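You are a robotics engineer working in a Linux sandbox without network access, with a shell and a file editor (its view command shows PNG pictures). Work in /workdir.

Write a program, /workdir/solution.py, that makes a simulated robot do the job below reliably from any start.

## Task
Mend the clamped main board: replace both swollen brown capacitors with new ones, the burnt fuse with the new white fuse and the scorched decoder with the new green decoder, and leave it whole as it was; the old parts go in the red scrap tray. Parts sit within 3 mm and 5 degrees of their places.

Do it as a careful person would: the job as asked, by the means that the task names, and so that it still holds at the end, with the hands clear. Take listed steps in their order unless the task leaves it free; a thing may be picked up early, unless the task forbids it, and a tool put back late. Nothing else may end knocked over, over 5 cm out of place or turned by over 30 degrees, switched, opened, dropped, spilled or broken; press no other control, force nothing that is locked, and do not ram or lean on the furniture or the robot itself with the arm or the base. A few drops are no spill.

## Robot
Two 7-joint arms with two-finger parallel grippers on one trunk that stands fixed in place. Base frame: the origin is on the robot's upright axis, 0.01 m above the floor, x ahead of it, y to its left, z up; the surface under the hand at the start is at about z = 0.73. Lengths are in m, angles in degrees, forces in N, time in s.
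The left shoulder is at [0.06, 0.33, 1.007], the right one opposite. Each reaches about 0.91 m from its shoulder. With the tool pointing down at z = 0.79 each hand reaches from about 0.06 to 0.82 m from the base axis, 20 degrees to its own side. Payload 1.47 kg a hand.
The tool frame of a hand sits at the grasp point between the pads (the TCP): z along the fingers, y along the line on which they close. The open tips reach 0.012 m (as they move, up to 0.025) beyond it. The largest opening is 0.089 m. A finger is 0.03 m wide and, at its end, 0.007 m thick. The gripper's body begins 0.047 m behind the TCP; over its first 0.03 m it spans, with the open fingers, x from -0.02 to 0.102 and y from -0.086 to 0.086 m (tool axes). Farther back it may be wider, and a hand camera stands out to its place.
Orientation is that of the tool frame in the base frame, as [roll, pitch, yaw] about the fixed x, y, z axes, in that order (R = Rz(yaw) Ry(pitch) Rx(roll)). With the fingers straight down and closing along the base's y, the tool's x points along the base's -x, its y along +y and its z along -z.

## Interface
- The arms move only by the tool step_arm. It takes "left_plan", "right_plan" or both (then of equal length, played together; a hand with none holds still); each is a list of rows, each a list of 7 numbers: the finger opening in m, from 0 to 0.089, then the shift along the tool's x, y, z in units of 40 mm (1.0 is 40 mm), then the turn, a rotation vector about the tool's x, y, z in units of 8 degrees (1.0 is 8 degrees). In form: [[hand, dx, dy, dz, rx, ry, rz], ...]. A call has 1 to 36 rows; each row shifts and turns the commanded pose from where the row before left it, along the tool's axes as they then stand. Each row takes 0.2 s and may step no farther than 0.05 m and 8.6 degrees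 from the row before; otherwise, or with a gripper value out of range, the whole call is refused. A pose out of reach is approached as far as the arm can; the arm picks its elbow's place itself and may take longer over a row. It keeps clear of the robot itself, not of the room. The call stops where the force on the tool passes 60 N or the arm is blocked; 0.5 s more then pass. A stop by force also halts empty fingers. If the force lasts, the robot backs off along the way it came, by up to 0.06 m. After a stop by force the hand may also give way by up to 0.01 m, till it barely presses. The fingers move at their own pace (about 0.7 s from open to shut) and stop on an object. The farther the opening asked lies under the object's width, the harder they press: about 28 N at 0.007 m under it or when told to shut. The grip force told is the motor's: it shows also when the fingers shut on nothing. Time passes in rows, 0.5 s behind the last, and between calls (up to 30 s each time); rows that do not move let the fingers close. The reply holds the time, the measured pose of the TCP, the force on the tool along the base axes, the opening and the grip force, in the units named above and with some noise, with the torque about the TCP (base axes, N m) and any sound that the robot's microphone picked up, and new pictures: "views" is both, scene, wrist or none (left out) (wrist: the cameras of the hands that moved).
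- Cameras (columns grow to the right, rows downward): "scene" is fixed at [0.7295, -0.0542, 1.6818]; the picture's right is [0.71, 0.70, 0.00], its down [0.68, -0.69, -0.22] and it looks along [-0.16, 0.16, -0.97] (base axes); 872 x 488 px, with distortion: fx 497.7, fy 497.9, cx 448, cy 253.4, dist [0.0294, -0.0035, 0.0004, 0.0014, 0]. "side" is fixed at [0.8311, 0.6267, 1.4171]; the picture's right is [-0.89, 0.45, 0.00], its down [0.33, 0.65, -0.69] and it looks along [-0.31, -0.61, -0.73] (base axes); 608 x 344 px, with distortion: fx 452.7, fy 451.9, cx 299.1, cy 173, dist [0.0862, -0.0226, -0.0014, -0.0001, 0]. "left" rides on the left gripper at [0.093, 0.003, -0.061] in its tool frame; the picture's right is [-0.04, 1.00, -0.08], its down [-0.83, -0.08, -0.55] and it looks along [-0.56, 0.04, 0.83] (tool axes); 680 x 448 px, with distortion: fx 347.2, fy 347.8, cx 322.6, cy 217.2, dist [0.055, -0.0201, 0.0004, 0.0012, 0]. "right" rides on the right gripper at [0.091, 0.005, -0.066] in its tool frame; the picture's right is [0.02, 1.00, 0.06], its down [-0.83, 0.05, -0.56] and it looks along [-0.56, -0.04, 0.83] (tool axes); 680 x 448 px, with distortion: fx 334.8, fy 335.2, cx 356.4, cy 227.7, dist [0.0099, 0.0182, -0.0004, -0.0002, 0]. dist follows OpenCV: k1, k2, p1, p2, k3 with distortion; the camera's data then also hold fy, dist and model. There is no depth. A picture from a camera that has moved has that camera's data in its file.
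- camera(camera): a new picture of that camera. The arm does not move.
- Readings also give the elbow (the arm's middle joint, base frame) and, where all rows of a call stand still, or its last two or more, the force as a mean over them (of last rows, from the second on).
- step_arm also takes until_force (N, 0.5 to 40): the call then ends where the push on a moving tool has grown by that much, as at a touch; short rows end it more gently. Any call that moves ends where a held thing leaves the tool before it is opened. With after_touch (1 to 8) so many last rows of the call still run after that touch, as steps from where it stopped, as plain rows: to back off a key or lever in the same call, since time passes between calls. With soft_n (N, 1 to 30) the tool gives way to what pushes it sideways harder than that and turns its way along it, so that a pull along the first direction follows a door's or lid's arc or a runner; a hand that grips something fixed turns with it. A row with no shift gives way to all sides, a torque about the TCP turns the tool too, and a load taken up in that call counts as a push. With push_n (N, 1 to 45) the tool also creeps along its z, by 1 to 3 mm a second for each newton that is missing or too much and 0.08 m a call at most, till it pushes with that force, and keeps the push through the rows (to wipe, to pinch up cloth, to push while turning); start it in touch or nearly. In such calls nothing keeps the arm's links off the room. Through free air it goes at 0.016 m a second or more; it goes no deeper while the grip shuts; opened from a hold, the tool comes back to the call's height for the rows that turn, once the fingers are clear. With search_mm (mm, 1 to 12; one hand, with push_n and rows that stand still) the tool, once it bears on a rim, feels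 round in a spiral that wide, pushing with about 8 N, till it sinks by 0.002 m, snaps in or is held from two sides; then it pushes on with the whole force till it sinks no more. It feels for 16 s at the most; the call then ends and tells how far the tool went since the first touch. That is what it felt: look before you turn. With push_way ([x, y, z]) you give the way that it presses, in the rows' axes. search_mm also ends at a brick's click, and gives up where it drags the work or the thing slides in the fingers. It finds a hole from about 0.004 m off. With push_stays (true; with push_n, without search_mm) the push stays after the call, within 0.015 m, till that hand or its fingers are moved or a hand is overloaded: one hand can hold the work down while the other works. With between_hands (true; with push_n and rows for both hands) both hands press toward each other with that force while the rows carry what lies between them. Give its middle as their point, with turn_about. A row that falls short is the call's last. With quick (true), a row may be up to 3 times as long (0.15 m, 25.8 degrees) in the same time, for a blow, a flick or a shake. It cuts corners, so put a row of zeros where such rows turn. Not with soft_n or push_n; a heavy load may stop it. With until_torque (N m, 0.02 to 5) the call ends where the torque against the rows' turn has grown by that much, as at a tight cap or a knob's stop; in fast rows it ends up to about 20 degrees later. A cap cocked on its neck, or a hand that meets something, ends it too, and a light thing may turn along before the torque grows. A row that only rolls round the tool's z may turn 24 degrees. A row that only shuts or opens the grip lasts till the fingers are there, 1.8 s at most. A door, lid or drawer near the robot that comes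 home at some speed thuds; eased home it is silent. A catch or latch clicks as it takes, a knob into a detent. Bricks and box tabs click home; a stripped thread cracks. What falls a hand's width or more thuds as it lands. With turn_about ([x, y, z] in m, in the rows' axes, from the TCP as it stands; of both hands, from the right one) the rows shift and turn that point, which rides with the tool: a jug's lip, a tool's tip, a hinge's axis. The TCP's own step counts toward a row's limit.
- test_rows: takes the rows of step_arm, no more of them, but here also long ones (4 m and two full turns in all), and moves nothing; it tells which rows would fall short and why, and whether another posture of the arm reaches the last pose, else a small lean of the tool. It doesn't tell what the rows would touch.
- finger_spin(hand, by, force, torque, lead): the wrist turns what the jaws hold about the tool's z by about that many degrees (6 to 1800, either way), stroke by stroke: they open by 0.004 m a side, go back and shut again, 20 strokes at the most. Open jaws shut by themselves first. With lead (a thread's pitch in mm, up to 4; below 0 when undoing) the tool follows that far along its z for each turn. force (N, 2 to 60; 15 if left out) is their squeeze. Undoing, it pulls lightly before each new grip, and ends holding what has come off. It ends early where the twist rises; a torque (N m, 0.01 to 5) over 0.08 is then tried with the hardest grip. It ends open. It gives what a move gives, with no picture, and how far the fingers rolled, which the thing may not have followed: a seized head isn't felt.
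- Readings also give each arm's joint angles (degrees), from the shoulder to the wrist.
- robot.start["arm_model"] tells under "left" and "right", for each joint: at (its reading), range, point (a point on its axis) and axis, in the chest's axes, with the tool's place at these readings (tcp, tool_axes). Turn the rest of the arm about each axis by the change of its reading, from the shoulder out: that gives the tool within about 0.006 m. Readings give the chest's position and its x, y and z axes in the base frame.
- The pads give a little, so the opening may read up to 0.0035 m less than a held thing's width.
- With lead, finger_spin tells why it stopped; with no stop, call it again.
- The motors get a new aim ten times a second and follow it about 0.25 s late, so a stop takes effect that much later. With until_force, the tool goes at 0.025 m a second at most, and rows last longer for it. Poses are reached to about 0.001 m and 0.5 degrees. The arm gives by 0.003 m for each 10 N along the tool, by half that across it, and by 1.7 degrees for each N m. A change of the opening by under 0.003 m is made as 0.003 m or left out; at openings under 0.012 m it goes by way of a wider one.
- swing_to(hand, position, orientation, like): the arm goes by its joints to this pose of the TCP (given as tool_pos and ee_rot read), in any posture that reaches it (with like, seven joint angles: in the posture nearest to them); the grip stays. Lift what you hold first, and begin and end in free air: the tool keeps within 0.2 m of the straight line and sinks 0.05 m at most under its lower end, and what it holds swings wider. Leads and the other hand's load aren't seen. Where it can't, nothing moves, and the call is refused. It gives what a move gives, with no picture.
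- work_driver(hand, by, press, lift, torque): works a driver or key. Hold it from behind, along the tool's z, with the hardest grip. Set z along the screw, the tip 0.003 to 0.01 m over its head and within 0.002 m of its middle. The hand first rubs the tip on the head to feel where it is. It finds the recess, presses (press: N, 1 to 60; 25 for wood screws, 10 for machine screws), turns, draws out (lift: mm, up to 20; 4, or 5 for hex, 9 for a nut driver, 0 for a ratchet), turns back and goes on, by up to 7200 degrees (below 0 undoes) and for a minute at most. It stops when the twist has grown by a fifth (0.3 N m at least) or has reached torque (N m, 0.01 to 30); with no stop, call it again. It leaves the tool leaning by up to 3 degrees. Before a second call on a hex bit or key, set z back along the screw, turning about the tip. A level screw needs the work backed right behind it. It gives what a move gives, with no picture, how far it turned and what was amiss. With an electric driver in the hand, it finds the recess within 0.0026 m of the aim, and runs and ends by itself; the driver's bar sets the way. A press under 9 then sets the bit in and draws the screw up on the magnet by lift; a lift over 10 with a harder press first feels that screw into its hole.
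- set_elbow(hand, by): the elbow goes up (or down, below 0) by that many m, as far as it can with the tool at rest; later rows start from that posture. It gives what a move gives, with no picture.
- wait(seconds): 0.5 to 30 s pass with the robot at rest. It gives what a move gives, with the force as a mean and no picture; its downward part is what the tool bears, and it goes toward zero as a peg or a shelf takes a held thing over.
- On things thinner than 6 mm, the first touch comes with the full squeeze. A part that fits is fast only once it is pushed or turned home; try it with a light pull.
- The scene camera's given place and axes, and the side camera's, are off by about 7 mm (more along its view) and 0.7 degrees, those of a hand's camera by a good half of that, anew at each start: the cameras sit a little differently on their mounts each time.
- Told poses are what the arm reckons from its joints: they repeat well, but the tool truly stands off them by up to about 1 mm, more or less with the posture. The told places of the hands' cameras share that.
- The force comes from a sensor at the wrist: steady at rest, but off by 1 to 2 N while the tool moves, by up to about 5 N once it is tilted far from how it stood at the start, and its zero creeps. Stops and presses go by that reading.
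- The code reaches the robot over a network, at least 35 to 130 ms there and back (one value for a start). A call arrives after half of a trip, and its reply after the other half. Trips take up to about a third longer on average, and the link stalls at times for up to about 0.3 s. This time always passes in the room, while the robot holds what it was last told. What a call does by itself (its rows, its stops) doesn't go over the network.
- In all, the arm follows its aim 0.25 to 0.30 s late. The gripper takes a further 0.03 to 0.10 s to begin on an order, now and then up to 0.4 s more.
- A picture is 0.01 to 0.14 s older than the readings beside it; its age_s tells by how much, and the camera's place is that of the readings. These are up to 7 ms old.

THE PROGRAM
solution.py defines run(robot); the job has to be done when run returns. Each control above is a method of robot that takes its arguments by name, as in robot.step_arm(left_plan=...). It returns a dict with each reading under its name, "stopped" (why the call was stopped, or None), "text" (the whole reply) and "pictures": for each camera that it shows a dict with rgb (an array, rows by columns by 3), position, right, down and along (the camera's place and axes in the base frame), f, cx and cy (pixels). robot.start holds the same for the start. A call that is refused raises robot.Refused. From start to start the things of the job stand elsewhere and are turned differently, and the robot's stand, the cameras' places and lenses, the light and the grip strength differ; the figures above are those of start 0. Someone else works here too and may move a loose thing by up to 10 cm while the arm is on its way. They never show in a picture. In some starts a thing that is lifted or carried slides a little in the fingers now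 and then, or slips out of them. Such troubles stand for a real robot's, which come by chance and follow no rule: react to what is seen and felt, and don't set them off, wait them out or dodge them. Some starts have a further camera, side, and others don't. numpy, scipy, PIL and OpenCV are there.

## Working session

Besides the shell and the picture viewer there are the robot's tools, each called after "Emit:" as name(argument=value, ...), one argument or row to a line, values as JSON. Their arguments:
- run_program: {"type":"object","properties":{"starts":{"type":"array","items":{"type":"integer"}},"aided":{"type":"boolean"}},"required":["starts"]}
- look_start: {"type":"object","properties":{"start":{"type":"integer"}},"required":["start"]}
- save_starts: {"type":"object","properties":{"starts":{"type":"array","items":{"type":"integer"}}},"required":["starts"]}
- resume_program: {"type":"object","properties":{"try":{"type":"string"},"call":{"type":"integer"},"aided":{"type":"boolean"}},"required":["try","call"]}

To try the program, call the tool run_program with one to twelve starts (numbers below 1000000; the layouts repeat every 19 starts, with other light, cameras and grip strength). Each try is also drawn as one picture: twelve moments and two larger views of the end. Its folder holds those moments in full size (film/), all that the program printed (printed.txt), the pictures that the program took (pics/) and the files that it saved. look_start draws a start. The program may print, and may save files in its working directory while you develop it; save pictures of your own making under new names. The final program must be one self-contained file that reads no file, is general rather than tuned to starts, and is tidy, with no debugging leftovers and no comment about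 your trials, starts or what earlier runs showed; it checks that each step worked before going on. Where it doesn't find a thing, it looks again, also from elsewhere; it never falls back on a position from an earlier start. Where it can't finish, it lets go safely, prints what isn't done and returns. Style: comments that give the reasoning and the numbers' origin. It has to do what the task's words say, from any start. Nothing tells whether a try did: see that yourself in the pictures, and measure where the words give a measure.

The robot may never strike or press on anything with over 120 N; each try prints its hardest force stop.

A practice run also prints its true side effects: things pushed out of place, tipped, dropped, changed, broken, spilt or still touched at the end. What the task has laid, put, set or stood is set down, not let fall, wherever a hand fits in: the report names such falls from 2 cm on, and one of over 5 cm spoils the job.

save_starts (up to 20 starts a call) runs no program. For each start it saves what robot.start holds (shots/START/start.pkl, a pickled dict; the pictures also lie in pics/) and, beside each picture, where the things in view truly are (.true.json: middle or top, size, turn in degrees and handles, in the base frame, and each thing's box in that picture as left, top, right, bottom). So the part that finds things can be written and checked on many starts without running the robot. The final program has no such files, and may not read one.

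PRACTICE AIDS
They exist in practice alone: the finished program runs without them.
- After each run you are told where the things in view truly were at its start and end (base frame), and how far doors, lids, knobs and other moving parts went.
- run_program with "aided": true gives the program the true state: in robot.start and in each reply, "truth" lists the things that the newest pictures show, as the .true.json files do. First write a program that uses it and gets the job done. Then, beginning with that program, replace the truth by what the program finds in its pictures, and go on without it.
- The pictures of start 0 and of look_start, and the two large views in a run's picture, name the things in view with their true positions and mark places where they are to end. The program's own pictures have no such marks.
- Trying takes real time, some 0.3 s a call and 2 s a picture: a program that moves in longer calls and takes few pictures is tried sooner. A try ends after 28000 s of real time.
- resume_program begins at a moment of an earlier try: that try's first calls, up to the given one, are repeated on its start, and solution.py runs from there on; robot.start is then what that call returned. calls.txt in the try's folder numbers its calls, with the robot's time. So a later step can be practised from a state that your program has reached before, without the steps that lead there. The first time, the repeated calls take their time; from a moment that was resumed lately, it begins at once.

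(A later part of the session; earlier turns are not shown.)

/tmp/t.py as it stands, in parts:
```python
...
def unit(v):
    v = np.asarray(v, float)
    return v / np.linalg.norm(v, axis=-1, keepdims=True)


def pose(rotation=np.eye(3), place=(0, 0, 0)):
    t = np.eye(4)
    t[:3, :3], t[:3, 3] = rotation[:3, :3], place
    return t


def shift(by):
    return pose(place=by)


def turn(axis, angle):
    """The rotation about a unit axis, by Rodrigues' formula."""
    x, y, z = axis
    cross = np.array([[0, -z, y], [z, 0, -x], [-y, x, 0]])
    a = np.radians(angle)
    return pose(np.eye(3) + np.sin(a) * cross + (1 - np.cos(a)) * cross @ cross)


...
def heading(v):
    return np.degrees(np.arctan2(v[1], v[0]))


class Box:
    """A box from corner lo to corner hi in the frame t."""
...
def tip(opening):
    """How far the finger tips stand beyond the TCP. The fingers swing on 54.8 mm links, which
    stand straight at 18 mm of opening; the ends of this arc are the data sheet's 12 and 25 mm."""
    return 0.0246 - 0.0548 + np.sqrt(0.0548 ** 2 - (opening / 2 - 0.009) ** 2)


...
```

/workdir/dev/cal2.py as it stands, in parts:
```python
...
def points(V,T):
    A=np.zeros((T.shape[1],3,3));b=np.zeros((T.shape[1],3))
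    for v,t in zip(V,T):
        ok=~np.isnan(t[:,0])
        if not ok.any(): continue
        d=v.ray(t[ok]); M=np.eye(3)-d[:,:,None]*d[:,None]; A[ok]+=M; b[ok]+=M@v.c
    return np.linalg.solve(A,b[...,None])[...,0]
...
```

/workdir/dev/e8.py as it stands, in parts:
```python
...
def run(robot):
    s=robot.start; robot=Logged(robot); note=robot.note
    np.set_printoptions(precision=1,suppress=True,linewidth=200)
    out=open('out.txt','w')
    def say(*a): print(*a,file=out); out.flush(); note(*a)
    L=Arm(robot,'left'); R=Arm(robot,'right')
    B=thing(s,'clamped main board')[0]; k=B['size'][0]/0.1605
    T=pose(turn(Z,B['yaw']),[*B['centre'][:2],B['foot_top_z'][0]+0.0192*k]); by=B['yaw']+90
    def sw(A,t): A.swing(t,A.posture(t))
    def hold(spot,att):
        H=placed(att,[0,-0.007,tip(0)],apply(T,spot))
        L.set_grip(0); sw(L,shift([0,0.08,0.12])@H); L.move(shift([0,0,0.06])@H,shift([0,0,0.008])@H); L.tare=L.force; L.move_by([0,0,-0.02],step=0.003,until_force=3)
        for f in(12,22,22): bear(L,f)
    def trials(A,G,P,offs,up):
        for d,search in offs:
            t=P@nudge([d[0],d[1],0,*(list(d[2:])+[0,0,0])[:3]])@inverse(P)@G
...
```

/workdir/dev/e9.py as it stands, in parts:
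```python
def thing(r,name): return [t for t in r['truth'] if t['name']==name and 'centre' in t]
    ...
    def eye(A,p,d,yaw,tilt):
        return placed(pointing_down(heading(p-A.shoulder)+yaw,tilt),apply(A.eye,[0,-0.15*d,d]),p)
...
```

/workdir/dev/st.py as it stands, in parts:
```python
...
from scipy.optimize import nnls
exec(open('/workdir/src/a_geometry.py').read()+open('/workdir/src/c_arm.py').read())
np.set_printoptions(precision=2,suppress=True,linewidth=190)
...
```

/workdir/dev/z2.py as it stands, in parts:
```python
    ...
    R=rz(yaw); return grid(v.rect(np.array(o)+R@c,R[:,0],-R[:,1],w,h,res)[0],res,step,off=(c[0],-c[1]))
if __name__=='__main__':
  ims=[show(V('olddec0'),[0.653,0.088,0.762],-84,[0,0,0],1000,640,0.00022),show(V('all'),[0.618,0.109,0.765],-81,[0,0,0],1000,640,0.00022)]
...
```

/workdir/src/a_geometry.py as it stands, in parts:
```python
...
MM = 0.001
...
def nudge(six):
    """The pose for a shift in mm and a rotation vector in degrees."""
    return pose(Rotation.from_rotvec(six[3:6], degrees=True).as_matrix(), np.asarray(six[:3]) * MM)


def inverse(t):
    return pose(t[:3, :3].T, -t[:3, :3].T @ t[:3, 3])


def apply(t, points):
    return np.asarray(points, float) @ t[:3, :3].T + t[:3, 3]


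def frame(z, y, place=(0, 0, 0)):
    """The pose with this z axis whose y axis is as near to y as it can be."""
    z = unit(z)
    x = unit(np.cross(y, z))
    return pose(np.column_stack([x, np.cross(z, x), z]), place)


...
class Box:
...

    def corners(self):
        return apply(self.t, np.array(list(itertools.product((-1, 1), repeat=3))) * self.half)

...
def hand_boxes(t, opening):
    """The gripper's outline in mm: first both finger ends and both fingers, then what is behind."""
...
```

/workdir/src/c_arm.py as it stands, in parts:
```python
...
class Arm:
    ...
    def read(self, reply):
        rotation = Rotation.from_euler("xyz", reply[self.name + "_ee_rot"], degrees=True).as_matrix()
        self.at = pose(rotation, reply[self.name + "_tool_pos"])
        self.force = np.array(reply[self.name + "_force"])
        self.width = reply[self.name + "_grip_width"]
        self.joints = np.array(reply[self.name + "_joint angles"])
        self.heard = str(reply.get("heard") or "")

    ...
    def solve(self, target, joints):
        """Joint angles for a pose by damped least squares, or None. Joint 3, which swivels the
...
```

Emit:
run_program(
  starts=[22,25,30,31,36,20],
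  aided=true,
)

```text
start 22: the simulator could not run this start; take another

start 25: the program ran to its end; ended at 63 s after 45 calls; force stops 0; side effects: none; picture: runs/011_start25/film.png
truly, at the start (base frame, m): clamped main board middle [0.589, -0.15, 0.772], turned -88.0 degrees; new blue capacitor middle [0.716, 0.013, 0.756], turned -117.0 degrees; new blue capacitor middle [0.711, -0.211, 0.756], turned -4.0 degrees; new white fuse middle [0.558, 0.156, 0.756], turned -27.0 degrees; new green decoder middle [0.455, -0.006, 0.749], turned -113.0 degrees; tin shield cover middle [0.608, -0.197, 0.796], turned -88.0 degrees; swollen brown capacitor middle [0.559, -0.086, 0.797], turned -88.0 degrees; swollen brown capacitor middle [0.616, -0.084, 0.797], turned -88.0 degrees; burnt fuse middle [0.551, -0.149, 0.788], turned -88.0 degrees; red scrap tray top [0.597, -0.356, 0.757], turned -92.0 degrees; slate work mat middle [0.581, -0.113, 0.755], turned -92.0 degrees; red scrap tray middle [0.597, -0.356, 0.767], turned -92.0 degrees
truly, at the end (base frame, m): clamped main board middle [0.589, -0.15, 0.772], turned -88.0 degrees; new blue capacitor middle [0.716, 0.013, 0.756], turned -117.0 degrees; new blue capacitor middle [0.711, -0.211, 0.756], turned -4.0 degrees; new white fuse middle [0.558, 0.156, 0.756], turned -27.0 degrees; new green decoder middle [0.455, -0.006, 0.749], turned -113.0 degrees; tin shield cover middle [0.608, -0.197, 0.796], turned -88.0 degrees; swollen brown capacitor middle [0.559, -0.086, 0.797], turned -88.0 degrees; swollen brown capacitor middle [0.616, -0.084, 0.797], turned -88.0 degrees; burnt fuse middle [0.551, -0.149, 0.788], turned -88.0 degrees; red scrap tray top [0.597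, -0.356, 0.757], turned -92.0 degrees; red scrap tray middle [0.597, -0.356, 0.767], turned -92.0 degrees; blue cloth middle [0.537, -0.622, 0.766], its own corners [[0.665, -0.676, 0.746], [0.623, -0.599, 0.746], [0.476, -0.557, 0.746], [0.403, -0.698, 0.768]], 28% lying open

start 30: the program ran to its end; ended at 55 s after 43 calls; force stops 0; side effects: none; picture: runs/011_start30/film.png
truly, at the start (base frame, m): clamped main board middle [0.643, 0.049, 0.766], turned -84.0 degrees; new blue capacitor middle [0.708, 0.207, 0.758], turned -172.0 degrees; new blue capacitor middle [0.739, 0.072, 0.758], turned 139.0 degrees; new white fuse middle [0.633, 0.348, 0.75], turned -54.0 degrees; new green decoder middle [0.538, 0.032, 0.749], turned 137.0 degrees; tin shield cover middle [0.665, 0.004, 0.79], turned -84.0 degrees; swollen brown capacitor middle [0.61, 0.111, 0.791], turned -84.0 degrees; swollen brown capacitor middle [0.666, 0.116, 0.791], turned -84.0 degrees; burnt fuse middle [0.606, 0.048, 0.781], turned -84.0 degrees; red scrap tray top [0.679, -0.177, 0.752], turned -88.0 degrees; red scrap tray middle [0.679, -0.177, 0.762], turned -88.0 degrees; slate work mat middle [0.647, 0.061, 0.749], turned -88.0 degrees
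truly, at the end (base frame, m): clamped main board middle [0.643, 0.049, 0.766], turned -84.0 degrees; new blue capacitor middle [0.708, 0.207, 0.758], turned -172.0 degrees; new blue capacitor middle [0.739, 0.072, 0.758], turned 139.0 degrees; new white fuse middle [0.633, 0.348, 0.75], turned -54.0 degrees; new green decoder middle [0.538, 0.032, 0.749], turned 137.0 degrees; tin shield cover middle [0.665, 0.004, 0.79], turned -84.0 degrees; swollen brown capacitor middle [0.61, 0.111, 0.791], turned -84.0 degrees; swollen brown capacitor middle [0.666, 0.116, 0.791], turned -84.0 degrees; burnt fuse middle [0.606, 0.048, 0.781], turned -84.0 degrees; red scrap tray top [0.679, -0.177, 0.752], turned -88.0 degrees; blue cloth middle [0.667, -0.453, 0.76], its own corners [[0.8, -0.49, 0.74], [0.749, -0.419, 0.74], [0.597, -0.396, 0.74], [0.543, -0.545, 0.762]], 28% lying open

start 31: the program ran to its end; ended at 60 s after 45 calls; force stops 0; side effects: none; picture: runs/011_start31/film.png
truly, at the start (base frame, m): clamped main board middle [0.616, -0.043, 0.765], turned -86.0 degrees; new blue capacitor middle [0.729, -0.108, 0.757], turned -35.0 degrees; new blue capacitor middle [0.716, 0.071, 0.757], turned 128.0 degrees; new white fuse middle [0.733, 0.238, 0.742], turned -167.0 degrees; new green decoder middle [0.492, 0.122, 0.743], turned 168.0 degrees; tin shield cover middle [0.636, -0.087, 0.787], turned -86.0 degrees; swollen brown capacitor middle [0.586, 0.017, 0.789], turned -86.0 degrees; swollen brown capacitor middle [0.64, 0.02, 0.789], turned -86.0 degrees; burnt fuse middle [0.581, -0.044, 0.78], turned -86.0 degrees; red scrap tray top [0.677, -0.29, 0.751], turned -86.0 degrees; slate work mat middle [0.639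, -0.062, 0.748], turned -86.0 degrees; red scrap tray middle [0.677, -0.29, 0.761], turned -86.0 degrees
truly, at the end (base frame, m): clamped main board middle [0.616, -0.043, 0.765], turned -86.0 degrees; new blue capacitor middle [0.729, -0.108, 0.757], turned -35.0 degrees; new blue capacitor middle [0.716, 0.071, 0.757], turned 128.0 degrees; new white fuse middle [0.733, 0.238, 0.742], turned -167.0 degrees; new green decoder middle [0.492, 0.122, 0.743], turned 168.0 degrees; tin shield cover middle [0.636, -0.087, 0.787], turned -86.0 degrees; swollen brown capacitor middle [0.586, 0.017, 0.789], turned -86.0 degrees; swollen brown capacitor middle [0.64, 0.02, 0.789], turned -86.0 degrees; burnt fuse middle [0.581, -0.044, 0.78], turned -86.0 degrees; red scrap tray top [0.677, -0.29, 0.751], turned -86.0 degrees; blue cloth middle [0.649, -0.573, 0.76], its own corners [[0.781, -0.613, 0.74], [0.731, -0.541, 0.74], [0.581, -0.515, 0.74], [0.523, -0.662, 0.761]], 28% lying open; red scrap tray middle [0.677, -0.29, 0.761], turned -86.0 degrees

start 36: the program ran to its end; ended at 58 s after 45 calls; force stops 0; side effects: none; picture: runs/011_start36/film.png
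truly, at the start (base frame, m): clamped main board middle [0.616, -0.162, 0.771], turned -92.0 degrees; new blue capacitor middle [0.651, -0.038, 0.763], turned 86.0 degrees; new blue capacitor middle [0.778, 0.006, 0.755], turned -168.0 degrees; new white fuse middle [0.72, 0.166, 0.755], turned -33.0 degrees; new green decoder middle [0.491, 0.01, 0.748], turned 56.0 degrees; tin shield cover middle [0.632, -0.21, 0.795], turned -92.0 degrees; swollen brown capacitor middle [0.591, -0.095, 0.796], turned -92.0 degrees; swollen brown capacitor middle [0.648, -0.097, 0.796], turned -92.0 degrees; burnt fuse middle [0.578, -0.158, 0.787], turned -92.0 degrees; red scrap tray top [0.627, -0.365, 0.757], turned -94.0 degrees; slate work mat middle [0.619, -0.121, 0.754], turned -94.0 degrees; red scrap tray middle [0.627, -0.365, 0.767], turned -94.0 degrees
truly, at the end (base frame, m): clamped main board middle [0.616, -0.162, 0.771], turned -92.0 degrees; new blue capacitor middle [0.651, -0.038, 0.763], turned 86.0 degrees; new blue capacitor middle [0.778, 0.006, 0.755], turned -168.0 degrees; new white fuse middle [0.72, 0.166, 0.755], turned -33.0 degrees; new green decoder middle [0.491, 0.01, 0.748], turned 56.0 degrees; tin shield cover middle [0.632, -0.21, 0.795], turned -92.0 degrees; swollen brown capacitor middle [0.591, -0.095, 0.796], turned -92.0 degrees; swollen brown capacitor middle [0.648, -0.097, 0.796], turned -92.0 degrees; burnt fuse middle [0.578, -0.158, 0.787], turned -92.0 degrees; red scrap tray top [0.627, -0.365, 0.757], turned -94.0 degrees; red scrap tray middle [0.627, -0.365, 0.767], turned -94.0 degrees; blue cloth middle [0.56, -0.628, 0.765], its own corners [[0.686, -0.686, 0.745], [0.646, -0.608, 0.745], [0.5, -0.561, 0.745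], [0.423, -0.7, 0.766]], 28% lying open

start 20: the program ran to its end; ended at 55 s after 45 calls; force stops 0; side effects: none; picture: runs/011_start20/film.png
truly, at the start (base frame, m): clamped main board middle [0.616, -0.095, 0.771], turned -86.0 degrees; new blue capacitor middle [0.67, 0.153, 0.763], turned 114.0 degrees; new blue capacitor middle [0.653, 0.084, 0.763], turned -98.0 degrees; new white fuse middle [0.578, 0.026, 0.755], turned -142.0 degrees; new green decoder middle [0.475, -0.01, 0.752], turned -162.0 degrees; tin shield cover middle [0.637, -0.142, 0.795], turned -86.0 degrees; swollen brown capacitor middle [0.584, -0.032, 0.796], turned -86.0 degrees; swollen brown capacitor middle [0.641, -0.028, 0.796], turned -86.0 degrees; burnt fuse middle [0.578, -0.096, 0.787], turned -86.0 degrees; red scrap tray top [0.666, -0.352, 0.756], turned -83.0 degrees; red scrap tray middle [0.666, -0.352, 0.765], turned -83.0 degrees; slate work mat middle [0.612, -0.114, 0.754], turned -83.0 degrees; blue cloth middle [0.573, -0.557, 0.765], its own corners [[0.703, -0.605, 0.745], [0.657, -0.53, 0.745], [0.509, -0.495, 0.745], [0.442, -0.639, 0.766]], 28% lying open
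truly, at the end (base frame, m): clamped main board middle [0.616, -0.095, 0.771], turned -86.0 degrees; new blue capacitor middle [0.67, 0.153, 0.763], turned 114.0 degrees; new blue capacitor middle [0.653, 0.084, 0.763], turned -98.0 degrees; new white fuse middle [0.578, 0.026, 0.755], turned -142.0 degrees; new green decoder middle [0.475, -0.01, 0.752], turned -162.0 degrees; tin shield cover middle [0.637, -0.142, 0.795], turned -86.0 degrees; swollen brown capacitor middle [0.584, -0.032, 0.796], turned -86.0 degrees; swollen brown capacitor middle [0.641, -0.028, 0.796], turned -86.0 degrees; burnt fuse middle [0.578, -0.096, 0.787], turned -86.0 degrees; red scrap tray top [0.666, -0.352, 0.756], turned -83.0 degrees; blue cloth middle [0.573, -0.557, 0.765], its own corners [[0.703, -0.605, 0.745], [0.657, -0.53, 0.745], [0.509, -0.495, 0.745], [0.442, -0.639, 0.766]], 28% lying open; red scrap tray middle [0.666, -0.352, 0.765], turned -83.0 degrees
```

```bash
cd /workdir && cat > src/b_vision.py <<'EOF'


# ---------------------------------------------------------------- pictures

class View:
    """A picture with its camera. `hands` are the boxes of the hands, which may hide things in it."""

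    def __init__(self, picture, hands=(), correction=np.zeros(6), gains=1):
        self.rgb = cv2.GaussianBlur(np.float32(picture["rgb"] * np.float32(gains)), (0, 0), 0.6)
        self.lens = np.array([[picture["f"], 0, picture["cx"]], [0, picture.get("fy", picture["f"]), picture["cy"]],
                              [0, 0, 1]])
        self.dist = np.array(picture.get("dist", np.zeros(5)), float)
        self.told = frame(picture["along"], picture["down"], picture["position"])
        self.t = self.told @ nudge(correction)
        self.hands = hands

    def project(self, points):
        local = (points - self.t[:3, 3]) @ self.t[:3, :3]
        x, y = np.moveaxis(local[..., :2] / np.maximum(local[..., 2:], MM), -1, 0)
        k1, k2, p1, p2, k3 = self.dist
        r2 = np.minimum(x * x + y * y, 2)      # past the picture's corners the polynomial would fold back
        gain = 1 + r2 * (k1 + r2 * (k2 + r2 * k3)) + 2 * np.clip(p1 * y + p2 * x, -0.1, 0.1)
        return np.stack([x * gain + p2 * r2, y * gain + p1 * r2], -1) * np.diag(self.lens)[:2] + self.lens[:2, 2]

    def colours(self, pixels):
        pixels = np.float32(pixels)
        flat = pixels.reshape(len(pixels), -1, 2)
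        found = cv2.remap(self.rgb, flat, None, cv2.INTER_LINEAR, borderMode=cv2.BORDER_REPLICATE)
        return found.reshape(*pixels.shape[:-1], 3)

    def sees(self, points, boxes=()):
        """Which points lie in the picture, with no hand and none of the boxes in front of them."""
        pixels = self.project(points)
        seen = np.all((pixels > 3) & (pixels < np.array(self.rgb.shape[1::-1]) - 4), -1)
        for box in (*self.hands, *boxes):
            seen[seen] = ~box.between(self.t[:3, 3], points[seen])
        return seen

    def ground(self, points):
        """The colours at points of a surface below the hands, and which of them are in sight."""
        free = np.ones(self.rgb.shape[:2], np.uint8)
        for box in self.hands:
            if apply(inverse(self.t), box.corners())[:, 2].min() > 0.01:
                cv2.fillConvexPoly(free, cv2.convexHull(np.int32(self.project(box.corners()))), 0)
        pixels = np.float32(self.project(points))
        return self.colours(pixels), cv2.remap(free, pixels, None, cv2.INTER_NEAREST) > 0


def grid(t, half_x, half_y, step):
    """Points on the xy plane of a pose: x grows with the column, y with the row."""
    x, y = np.meshgrid(*(np.arange(-round(half / step), round(half / step) + 1) * step for half in (half_x, half_y)))
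    return apply(t, np.stack([x, y, 0 * x], -1))
EOF
python3 - <<'EOF'
s=open('/workdir/src/a_geometry.py').read()
s=s.replace('''    def corners(self):''','''    def between(self, eye, points):
        """Whether the box cuts the line of sight from the eye to each point."""
        start, way = (eye - self.t[:3, 3]) @ self.t[:3, :3], (points - eye) @ self.t[:3, :3] + 1e-12
        a, b = (-self.half - start) / way, (self.half - start) / way
        return np.maximum(np.minimum(a, b).max(-1), 0.1) < np.minimum(np.maximum(a, b).min(-1), 1)

    def corners(self):''')
open('/workdir/src/a_geometry.py','w').write(s)
EOF
cat > dev/off.py <<'EOF'
import pickle,glob,sys,time
for f in sorted(glob.glob('/workdir/src/*.py')): exec(compile(open(f).read(),f,'exec'))
np.set_printoptions(precision=2,suppress=True,linewidth=190)
def load(f):
    D=pickle.load(open(f,'rb'))
    for d in D:
        d['pic']['rgb']=cv2.imdecode(d['pic']['rgb'],1)
    return D
def view(d,**k): return View(d['pic'],[b for t,w in d['hands'].values() for b in hand_boxes(t,w)[:-2]],**k)
def mont(ims,cols,scale=1,out='/workdir/pics/m.png'):
    ims=[cv2.resize(np.uint8(np.clip(i if i.ndim==3 else np.dstack([i]*3),0,255)),None,fx=scale,fy=scale,interpolation=cv2.INTER_CUBIC if scale>1 else cv2.INTER_AREA) for i in ims]
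    h=max(i.shape[0] for i in ims); w=max(i.shape[1] for i in ims); rows=(len(ims)+cols-1)//cols
    M=np.zeros((rows*h,cols*w,3),np.uint8)
    for k,i in enumerate(ims): M[k//cols*h:k//cols*h+i.shape[0],k%cols*w:k%cols*w+i.shape[1]]=i
    cv2.imwrite(out,M[:,:,::-1])
def things(D,name):
    out={}
    for d in D:
        for t in d['truth'] or []:
            if t['name']==name and 'centre' in t: out[tuple(t['centre'])]=t
    return list(out.values())
EOF
cd dev && python3 - <<'EOF'
from off import *
ims=[]
for f in sorted(glob.glob('../runs/011*/data.pkl')):
    D=load(f)
    ims+=[cv2.resize(D[0]['pic']['rgb'][:,130:],(680,448))]+[d['pic']['rgb'] for d in D if d['tag'] in('over','fuse0a') and d['cam']=='left']+[d['pic']['rgb'] for d in D if d['tag']=='survey1' and d['cam']=='right']
mont(ims,4,0.68)
EOF
```

```text
(no output)
```

View /workdir/pics/m.png

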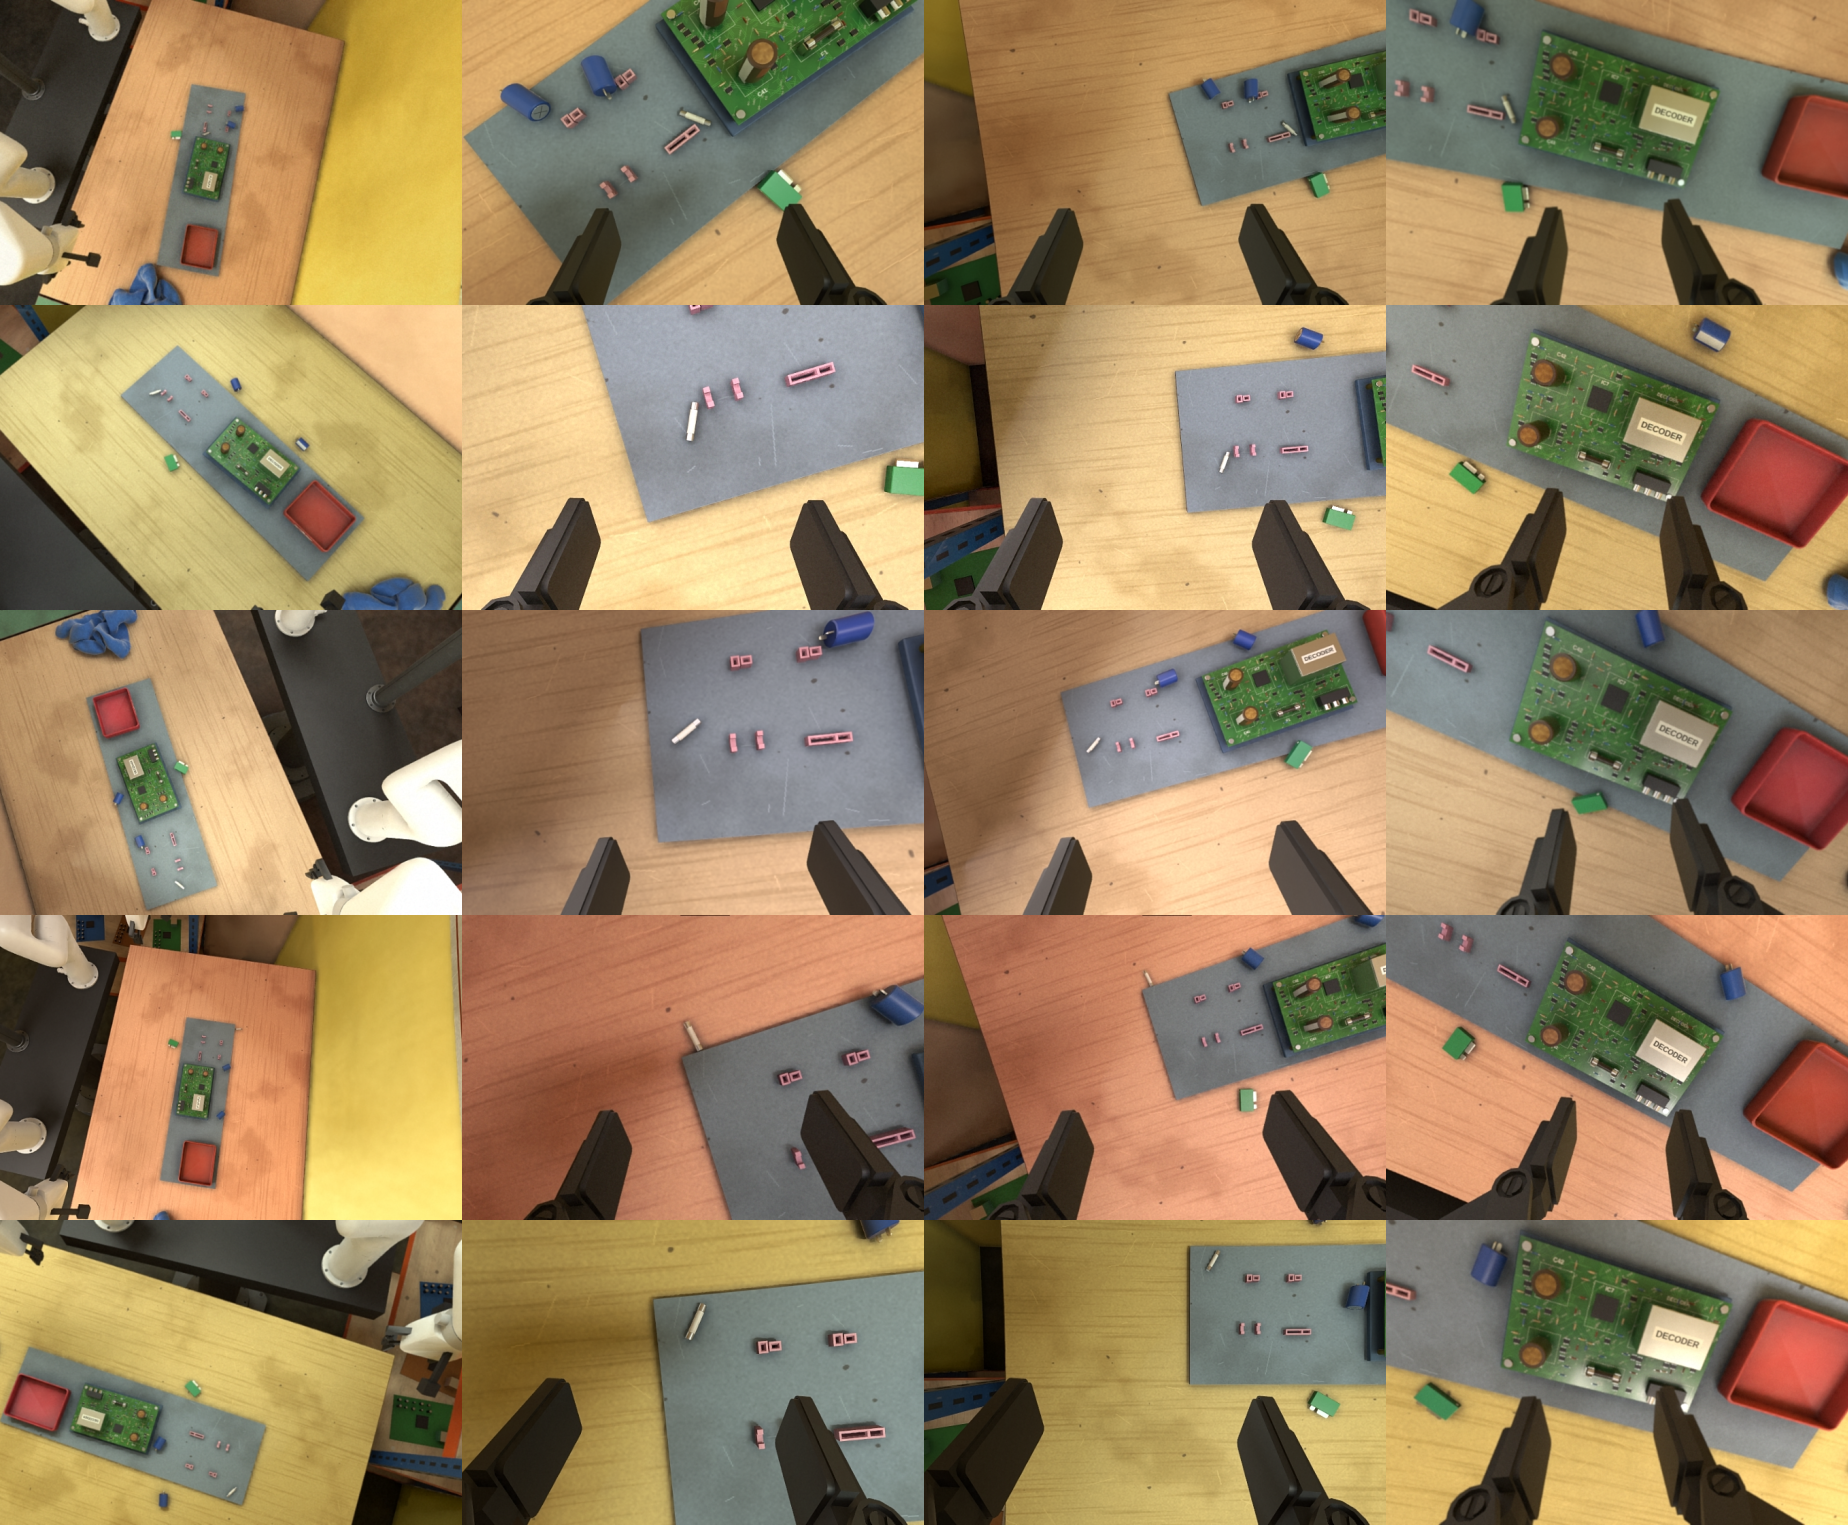

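```bash
cd /workdir && cat >> src/b_vision.py <<'EOF'


# A tone maps colours to a number that is high on one kind of thing. Hues are taken as shares of the
# brightness, so shade hardly changes them; the 30 counts added calm the grain in dark places.

def ramp(value, low, high):
    return np.clip((value - low) / (high - low), 0, 1)


def excess(rgb, channel):
    """By how much one colour outweighs both others."""
    return (rgb[..., channel] - np.maximum(rgb[..., channel - 1], rgb[..., channel - 2])) / (rgb.sum(-1) + 30)


def green(rgb):
    return ramp(excess(rgb, 1), -0.03, 0.17)     # the slate mat has about 0, board and decoder 0.2


def blue(rgb):
    return ramp(excess(rgb, 2), 0.04, 0.2)       # the mat has up to 0.05, a capacitor 0.15 to 0.35


def red(rgb):
    """Red and pink, but not the orange of a wooden table, whose green lies midway."""
    return ramp(rgb @ np.float32([1, -2, 1]) / (rgb.sum(-1) + 30), 0, 0.4)


def cool(rgb):
    """The slate mat against the wooden table."""
    return ramp((rgb[..., 2] - rgb[..., 0]) / (rgb.sum(-1) + 30), -0.14, -0.03)


def white(rgb):
    return np.log(rgb.min(-1) + 15)


def dark(rgb):
    return -np.log(rgb.mean(-1) + 20)


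def strip_mean(image, angle, length, width, along=0, across=0):
    """At each pixel, the mean over a turned rectangle that lies so far along and across from it."""
    size = int(np.hypot(length / 2 + abs(along), width / 2 + abs(across))) + 1
    x, y = np.moveaxis(grid(turn(Z, -angle), size, size, 1)[..., :2], -1, 0)
    kernel = ramp(length / 2 - abs(x - along), -0.5, 0.5) * ramp(width / 2 - abs(y - across), -0.5, 0.5)
    return cv2.filter2D(np.float32(image), -1, np.float32(kernel / kernel.sum()))


def patch_score(image, angle, length, width):
    """How much a rectangle stands out from a rim around it that is a third of its width wide."""
    inside = strip_mean(image, angle, length, width)
    outer = length + width / 1.5, width + width / 1.5
    share = length * width / np.prod(outer)
    return inside - 0.8 * (strip_mean(image, angle, *outer) - share * inside) / (1 - share)


def ridge_score(image, angle, length, width):
    """How much both halves of a thin bar stand out from each of its sides and ends. A mere step in
    brightness or a longer line gets nothing."""
    halves = [strip_mean(image, angle, length / 2, width * 0.8, along=s * length / 4) for s in (-1, 1)]
    around = [strip_mean(image, angle, length, width, across=s * 1.3 * width) for s in (-1, 1)]
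    around += [strip_mean(image, angle, 1.5 * width, width, along=s * (length / 2 + 1.3 * width)) for s in (-1, 1)]
    return (np.minimum(*halves) + np.mean(halves, 0)) / 2 - np.max(around, 0)


def best_rectangles(image, points, size, scorer=patch_score, allowed=True, count=1, angles=range(0, 180, 10)):
    """The best places and headings for a rectangle in a level map, as (score, pose)."""
    step = np.linalg.norm(points[0, 1] - points[0, 0])
    scores = np.array([scorer(image, angle, *np.divide(size, step)) for angle in angles])
    best, found = scores.max(0) * allowed, []
    for _ in range(count):
        row, column = np.unravel_index(best.argmax(), best.shape)
        found.append((best[row, column], pose(turn(Z, angles[scores[:, row, column].argmax()]), points[row, column])))
        best[np.linalg.norm(points - points[row, column], axis=-1) < 0.7 * size[0]] = -1
    return found


# ---------------------------------------------------------------- fitting outlines

def block(lo, hi):
    """The corners of a box given in mm."""
    return Box(pose(), np.multiply(lo, MM), np.multiply(hi, MM)).corners()


def drum(radius, bottom, top):
    """Points on both rims of an upright cylinder given in mm."""
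    angles = np.radians(np.arange(0, 360, 10))
    return np.array([[radius * np.cos(a), radius * np.sin(a), z] for z in (bottom, top) for a in angles]) * MM


def scaled(t, k):
    return t @ np.diag([k, k, k, 1])


class Outline:
    """The outline of a convex solid in one view; place(x) is its pose for the unknowns x."""

    def __init__(self, view, solid, tone, place, behind=(), weight=1.0):
        self.view, self.solid, self.tone, self.place, self.behind, self.weight = view, solid, tone, place, behind, weight

    def pixels(self, x, points):
        return self.view.project(apply(self.place(x), points))

    def edges(self, x):
        """Points in sight on the outline, and beside each a point a little farther round it."""
        corners = self.pixels(x, self.solid)
        ring = cv2.convexHull(np.float32(corners), returnPoints=False)[:, 0]
        ring = np.r_[ring, ring[0]]
        run = np.r_[0, np.cumsum(np.linalg.norm(np.diff(self.solid[ring], axis=0), axis=1))]
        at = (np.arange(90) + 0.5) / 90 * run[-1]
        points, ahead = (np.column_stack([np.interp(at + lead, run, c) for c in self.solid[ring].T])
                         for lead in (0, 0.05 * MM))
        seen = self.view.sees(apply(self.place(x), points), self.behind)
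        return points[seen], ahead[seen]

    def trace(self, x, reach):
        """Search up to `reach` pixels across the outline for the steepest outward fall of the tone.
        Gives the function from the unknowns to the misses in pixels, and a weight for each."""
        points, ahead = self.edges(x)
        if not len(points):
            return lambda x: np.zeros(0), np.zeros(0)
        pixels = self.pixels(x, points)
        along = unit(self.pixels(x, ahead) - pixels)
        out = along[:, ::-1] * [1, -1]
        steps = np.arange(-reach - 4, reach + 4.1, 0.25)
        lines = pixels[:, None] + steps[:, None] * out[:, None]
        tones = self.tone(sum(self.view.colours(lines + side * along[:, None]) for side in (-1, 0, 1)) / 3)
        sigma = 4 * max(1, reach / 8)
        fall = -2.5 * sigma * ndimage.gaussian_filter1d(tones, sigma, order=1)      # the height of a sharp step
        best = (fall * ramp(abs(steps), reach + 1, reach) * (1 - 0.3 * (steps / reach) ** 2)).argmax(1)
        rows = np.arange(len(best))
        found, weights = lines[rows, best], self.weight * ramp(fall[rows, best], 0.04, 0.15)
        return lambda x: ((self.pixels(x, points) - found) * out).sum(1), weights


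def fit(outlines, spread, reaches=(12, 6, 3, 2)):
    """The unknowns, each expected within its spread of 0, that lay the outlines on the pictures'
    edges; and the share of the outlines that then has an edge within 1.5 pixels."""
    spread = np.array(spread, float)
    x = np.zeros(len(spread))
    for reach in reaches:
        traces, weights = zip(*(outline.trace(x, reach) for outline in outlines))
        weights = np.concatenate(weights)
        miss, *nudged = (np.concatenate([trace(x + d) for trace in traces]) for d in (0, *np.diag(spread / 100)))
        slopes, step = (np.array(nudged) - miss) * 100, np.zeros(len(x))
        for tolerance in np.geomspace(2 * reach, max(reach / 4, 1.2), 6):       # stray edges count less and less
            trust = weights / (1 + ((miss + step @ slopes) / tolerance) ** 2) ** 2 / max(1.5, reach / 2) ** 2
            step = -np.linalg.solve(slopes * trust @ slopes.T + np.eye(len(x)), slopes * trust @ miss + x / spread)
        x = x + step * spread
    good = (weights > 0) & (abs(miss + step @ slopes) < 1.5)
    return x, good.sum() / max(len(good), 20)


class Finger(Outline):
    """The edges of a hand's own finger that stand against the background in its camera: the pad's
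    tip, the pad's far edge, the back's near edge and the near corner. Figures are in mm."""

    def __init__(self, view, opening, side, place):
        super().__init__(view, None, dark, place)
        y, z = opening / 2 / MM + 0.2, tip(opening) / MM
        runs = (((-14.9, y, z - 32), (-14.9, y, z - 5), 12), ((-10, y, z - 0.45), (10, y, z - 0.45), 10),
                ((15.1, y + 3, z - 0.9), (15.1, y + 6, z - 0.9), 4), ((15.9, y + 6.8, z - 5), (15.9, y + 6.8, z - 14), 6))
        mirror = np.array([1, side, 1]) * MM
        self.points = np.vstack([np.linspace(a, b, n) for a, b, n in runs]) * mirror
        self.ahead = self.points + 0.01 * side * np.vstack([[np.subtract(b, a)] * n for a, b, n in runs]) * mirror

    def edges(self, x):
        return self.points, self.ahead
EOF
cat > dev/t1.py <<'EOF'
from off import *
PCB=block((-75,-45,-1.6),(75,45,0))
def draw(o,x,im=None,s=1):
    im=np.uint8(np.clip(o.view.rgb,0,255)).copy() if im is None else im
    for p in o.pixels(x,o.edges(x)[0]): cv2.circle(im,tuple(np.int32((p*s+(s-1)/2)*16).tolist()),12,(255,0,255),-1,cv2.LINE_AA,4)
    return im
def coarse(v,z=0.77):
    P=grid(shift([0.6,0,z]),0.35,0.6,0.004); c,seen=v.ground(P)
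    return best_rectangles(green(c)*seen,P,(0.19,0.115),angles=range(0,180,4))[0]
def survey(ds,T,k=1.27):
    O=[];F=[]
    V=[view(d) for d in ds]
    def seen(v,x): return v.t@inverse(v.t@nudge(x[:6]))
    c=np.zeros(6)
    for d,v in zip(ds,V):
        t,w=d['hands'][d['cam']]
        F+=[Finger(v,w,s,lambda x,v=v,t=t:seen(v,x[:6]+c)@t) for s in(-1,1)]
        O+=[Outline(v,PCB,green,lambda x,v=v:seen(v,x[:6]+c)@scaled(T@nudge([*x[6:9],0,0,x[9]]),k+x[10]))]
    c,g0=fit(F,[4,4,6,.3,.3,.3],(24,12,6,3,2))
    x,g=fit(F+O,[4,4,6,.5,.5,.5,15,15,15,4,0.05],(30,20,12,6,3,2,2))
    return c,x[:6]+c,T@nudge([*x[6:9],0,0,x[9]]),k+x[10],g0,g,F,O,x
if __name__=='__main__':
  ims=[]
  for f in sorted(glob.glob('../runs/011*/data.pkl')):
    D=load(f); B=things(D,'clamped main board')[0]; t0=time.time()
    s,T=coarse(view(D[0])); print(f,s,T[:3,3]*1000,heading(T[:3,0]),B['centre'],B['yaw'],B['size'][0]/0.1605,B['foot_top_z'][0]+0.0192*B['size'][0]/0.1605)
    T=T@turn(Z,180); out={}
    for h in('left','right'):
        c0,c,T1,k,g0,g,F,O,x=survey([d for d in D if d['cam']==h and d['tag'].startswith('survey')],T)
        print('   ',c0,c,T1[:3,3]*1000,round(heading(T1[:3,0]),2),round(k,4),round(g0,2),round(g,2),round(time.time()-t0,1)); out[h]=(c,T1,k)
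        im=draw(O[1],x); [draw(o,x,im) for o in F[2:4]]; ims.append(im)
    pickle.dump(out,open('cal_%s.pkl'%f.split('/')[2],'wb'))
  mont(ims[:4],2,1)
EOF
cd dev && python3 t1.py
```

```text
../runs/011_start20/data.pkl 0.4054804762898574 [604. -92. 770.] 96.00000000000001 [0.616, -0.095, 0.771] -86.0 1.308411214953271 0.7771214953271028
    [ 2.51 -0.46 -0.48 -0.01 -0.07 -0.18] [ 2.06 -0.47 -0.45 -0.01  0.13 -0.2 ] [616.21 -96.71 777.19] -86.52 1.3263 0.98 0.98 0.5
    [-2.53 -0.11 -1.07  0.17  0.2   0.28] [-2.78 -0.19 -1.03  0.11  0.34  0.3 ] [615.11 -95.43 775.86] -86.31 1.3278 0.93 0.94 0.7
../runs/011_start25/data.pkl 0.418279925027789 [ 604. -168.  770.] 92.0 [0.589, -0.15, 0.772] -88.0 1.308411214953271 0.7781214953271028
    [-1.29 -3.45 -5.44  0.02  0.34  0.16] [-1.48 -4.   -5.26 -0.27  0.42  0.16] [ 602.08 -169.66  777.6 ] -87.76 1.0542 0.96 0.83 0.5
    [ 4.17 -1.98  4.77  0.    0.2  -0.04] [ 4.61 -1.35  4.5   0.39 -0.   -0.01] [ 604.44 -169.38  775.45] -88.19 1.0655 0.97 0.82 0.7
../runs/011_start30/data.pkl 0.3904861467894508 [640.  44. 770.] 100.0 [0.643, 0.049, 0.766] -84.0 1.2897196261682242 0.7717626168224299
    [ 1.61 -1.25  0.33  0.06 -0.    0.01] [ 2.22 -1.45  0.38 -0.04 -0.3   0.03] [643.22  49.1  772.85] -84.43 1.3036 0.95 0.97 0.5
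    [-0.47 -0.27  1.97  0.05  0.32  0.17] [-0.61 -1.13  2.39 -0.44  0.37  0.11] [643.03  49.95 772.03] -84.41 1.3093 0.97 0.99 0.7
../runs/011_start31/data.pkl 0.699820623647698 [348. 600. 770.] 88.0 [0.616, -0.043, 0.765] -86.0 1.2398753894080998 0.7708056074766355
    [ 0.5   4.95  0.33 -0.03 -0.23  0.09] [ 1.25  5.06  0.31  0.03 -0.59  0.14] [348. 600. 770.] -92.0 1.27 0.98 0.98 0.4
    [ 1.84  1.81 -2.26  0.07  0.11 -0.31] [ 1.42  2.18 -2.38  0.27  0.29 -0.41] [348. 600. 770.] -92.0 1.27 0.97 0.97 0.5
../runs/011_start36/data.pkl 0.7469947560905889 [444. 596. 770.] 92.0 [0.616, -0.162, 0.771] -92.0 1.308411214953271 0.7771214953271028
    [ 4.72  5.3   1.17 -0.19  0.04  0.1 ] [ 4.8   4.87  1.3  -0.43 -0.    0.11] [444. 596. 770.] -88.0 1.27 0.96 0.96 0.4
    [ 1.37  0.86 -3.42 -0.07  0.14 -0.02] [ 1.05  0.6  -3.39 -0.22  0.29 -0.04] [444. 596. 770.] -88.0 1.27 0.96 0.96 0.5
```

```bash
cd /workdir/dev && cat > t1.py <<'EOF'
from off import *
PCB=block((-76,-46,-1.6),(76,46,0))
def draw(o,x,im=None,s=1):
    im=np.uint8(np.clip(o.view.rgb,0,255)).copy() if im is None else im
    for p in o.pixels(x,o.edges(x)[0]): cv2.circle(im,tuple(np.int32((p*s+(s-1)/2)*16).tolist()),12,(255,0,255),-1,cv2.LINE_AA,4)
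    return im
def coarse(v,c=(0.6,0,0.77),half=(0.3,0.45),step=0.004):
    P=grid(shift(c),*half,step); c,seen=v.ground(P)
    return best_rectangles(ramp(green(c),0.3,0.6)*seen,P,(0.194,0.117),angles=range(0,180,3))[0]
def survey(ds,T,k=1.27,asp=0.02):
    O=[];F=[]
    V=[view(d) for d in ds]
    def seen(v,x): return v.t@inverse(v.t@nudge(x[:6]))
    c=np.zeros(6)
    for d,v in zip(ds,V):
        t,w=d['hands'][d['cam']]
        F+=[Finger(v,w,s,lambda x,v=v,t=t:seen(v,x[:6]+c)@t) for s in(-1,1)]
        O+=[Outline(v,PCB,green,lambda x,v=v:seen(v,x[:6]+c)@scaled(T@nudge([*x[6:9],0,0,x[9]]),k+x[10])@np.diag([1,1+x[11],1,1]))]
    c,g0=fit(F,[4,4,6,.3,.3,.3],(24,12,6,3,2))
    x,g=fit(F+O,[4,4,6,.5,.5,.5,10,10,10,3,0.04,asp],(20,12,6,3,2,2))
    return c,x[:6]+c,T@nudge([*x[6:9],0,0,x[9]]),k+x[10],g0,g,F,O,x
if __name__=='__main__':
  ims=[]
  for f in sorted(glob.glob('../runs/011*/data.pkl')):
    D=load(f); B=things(D,'clamped main board')[0]; t0=time.time()
    s,T=coarse(view(D[0])); s2,T=coarse(view(D[1]),T[:3,3],(0.17,0.17),0.003); kt=B['size'][0]/0.1605
    print(f[8:20],round(s,2),round(s2,2),T[:3,3]*1000,round(heading(T[:3,0])),B['centre'],B['yaw'],round(kt,3),round(B['foot_top_z'][0]+0.0192*kt,4),things(D,'slate work mat')[0]['size'])
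    T=T@turn(Z,180); out={}
    for h in('left','right'):
        c0,c,T1,k,g0,g,F,O,x=survey([d for d in D if d['cam']==h and d['tag'].startswith('survey')],T)
        print('   ',c,T1[:3,3]*1000,round(heading(T1[:3,0]),2),round(k,4),round(92*(1+x[11]),2),round(g,2),*[apply(inverse(T1),t['centre'])/k*1000 for n in('swollen brown capacitor','burnt fuse','tin shield cover') for t in things(D,n)]); out[h]=(c,T1,k)
        im=draw(O[1],x); [draw(o,x,im) for o in F[2:4]]; ims.append(im)
    pickle.dump(out,open('cal_%s.pkl'%f.split('/')[2],'wb'))
  mont(ims[:4],2,1)
EOF
python3 t1.py
```

```text
011_start20/ 0.66 0.59 [619. -98. 770.] 96 [0.616, -0.095, 0.771] -86.0 1.308 0.7771 [0.653, 0.208, 0.019]
    [ 1.95 -0.44 -0.46  0.01  0.16 -0.23] [616.18 -96.81 777.64] -86.49 1.3034 91.79 0.99 [-51.14 -21.6   14.09] [-51.53  22.23  14.09] [ -2.41 -29.2    7.18] [35.58 13.82 13.32]
    [-2.75 -0.17 -1.05  0.13  0.33  0.3 ] [615.16 -95.41 775.74] -86.31 1.3091 91.52 0.94 [-49.87 -20.63  15.47] [-50.11  23.01  15.47] [ -1.37 -28.36   8.6 ] [36.59 14.36 14.71]
011_start25/ 0.66 0.52 [ 589. -152.  770.] 93 [0.589, -0.15, 0.772] -88.0 1.308 0.7781 [0.653, 0.208, 0.019]
    [-1.49 -4.06 -5.22 -0.3   0.42  0.15] [ 588.81 -149.71  777.92] -87.81 1.3072 91.51 0.98 [-49.57 -20.93  14.6 ] [-49.43  22.7   14.6 ] [ -1.64 -28.88   7.71] [36.71 13.29 13.83]
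    [ 4.52 -1.64  4.64  0.21  0.03 -0.02] [ 590.51 -149.12  775.93] -88.0 1.3225 91.7 0.97 [-48.53 -22.15  15.93] [-48.54  20.98  15.93] [ -1.13 -29.86   9.12] [36.65 11.95 15.17]
011_start30/ 0.65 0.52 [643.  50. 770.] 96 [0.643, 0.049, 0.766] -84.0 1.29 0.7718 [0.645, 0.205, 0.019]
    [ 2.23 -1.45  0.37 -0.04 -0.31  0.03] [643.23  49.13 772.85] -84.42 1.2849 91.47 0.97 [-50.44 -21.06  14.13] [-50.08  22.7   14.13] [ -1.94 -28.92   6.34] [36.6  13.45 13.35]
    [-0.54 -1.12  2.36 -0.43  0.35  0.14] [643.03  50.   772.28] -84.44 1.2883 91.74 0.99 [-49.61 -20.93  14.53] [-49.26  22.71  14.53] [ -1.24 -28.76   6.77] [37.19 13.51 13.76]
011_start31/ 0.65 0.5 [615. -50. 770.] 93 [0.616, -0.043, 0.765] -86.0 1.24 0.7708 [0.619, 0.197, 0.018]
    [ 0.43  4.27  0.52 -0.41 -0.18  0.14] [616.12 -42.01 769.67] -86.25 1.2373 91.7 0.98 [-49.18 -21.17  15.62] [-48.75  22.53  15.62] [ -0.25 -28.43   8.35] [37.33 13.65 14.  ]
    [ 1.77  1.63 -2.17 -0.04  0.13 -0.37] [617.28 -43.88 769.63] -85.9 1.2442 91.69 0.98 [-50.61 -21.57  15.57] [-49.91  21.89  15.57] [ -1.99 -29.09   8.33] [35.64 12.53 13.96]
011_start36/ 0.68 0.52 [ 619. -169.  770.] 93 [0.616, -0.162, 0.771] -92.0 1.308 0.7771 [0.654, 0.208, 0.019]
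    [ 5.43  5.    1.34 -0.37 -0.31  0.13] [ 616.  -160.9  774.6] -91.94 1.3207 91.75 0.97 [-49.23 -20.6   16.21] [-49.17  22.58  16.21] [ -1.22 -28.83   9.39] [36.75 13.36 15.45]
    [ 1.04  0.9  -3.47 -0.05  0.29 -0.05] [ 616.11 -161.76  775.47] -91.99 1.3172 91.63 0.96 [-49.99 -20.81  15.58] [-49.98  22.49  15.58] [ -1.85 -29.02   8.75] [36.18 13.33 14.82]
```

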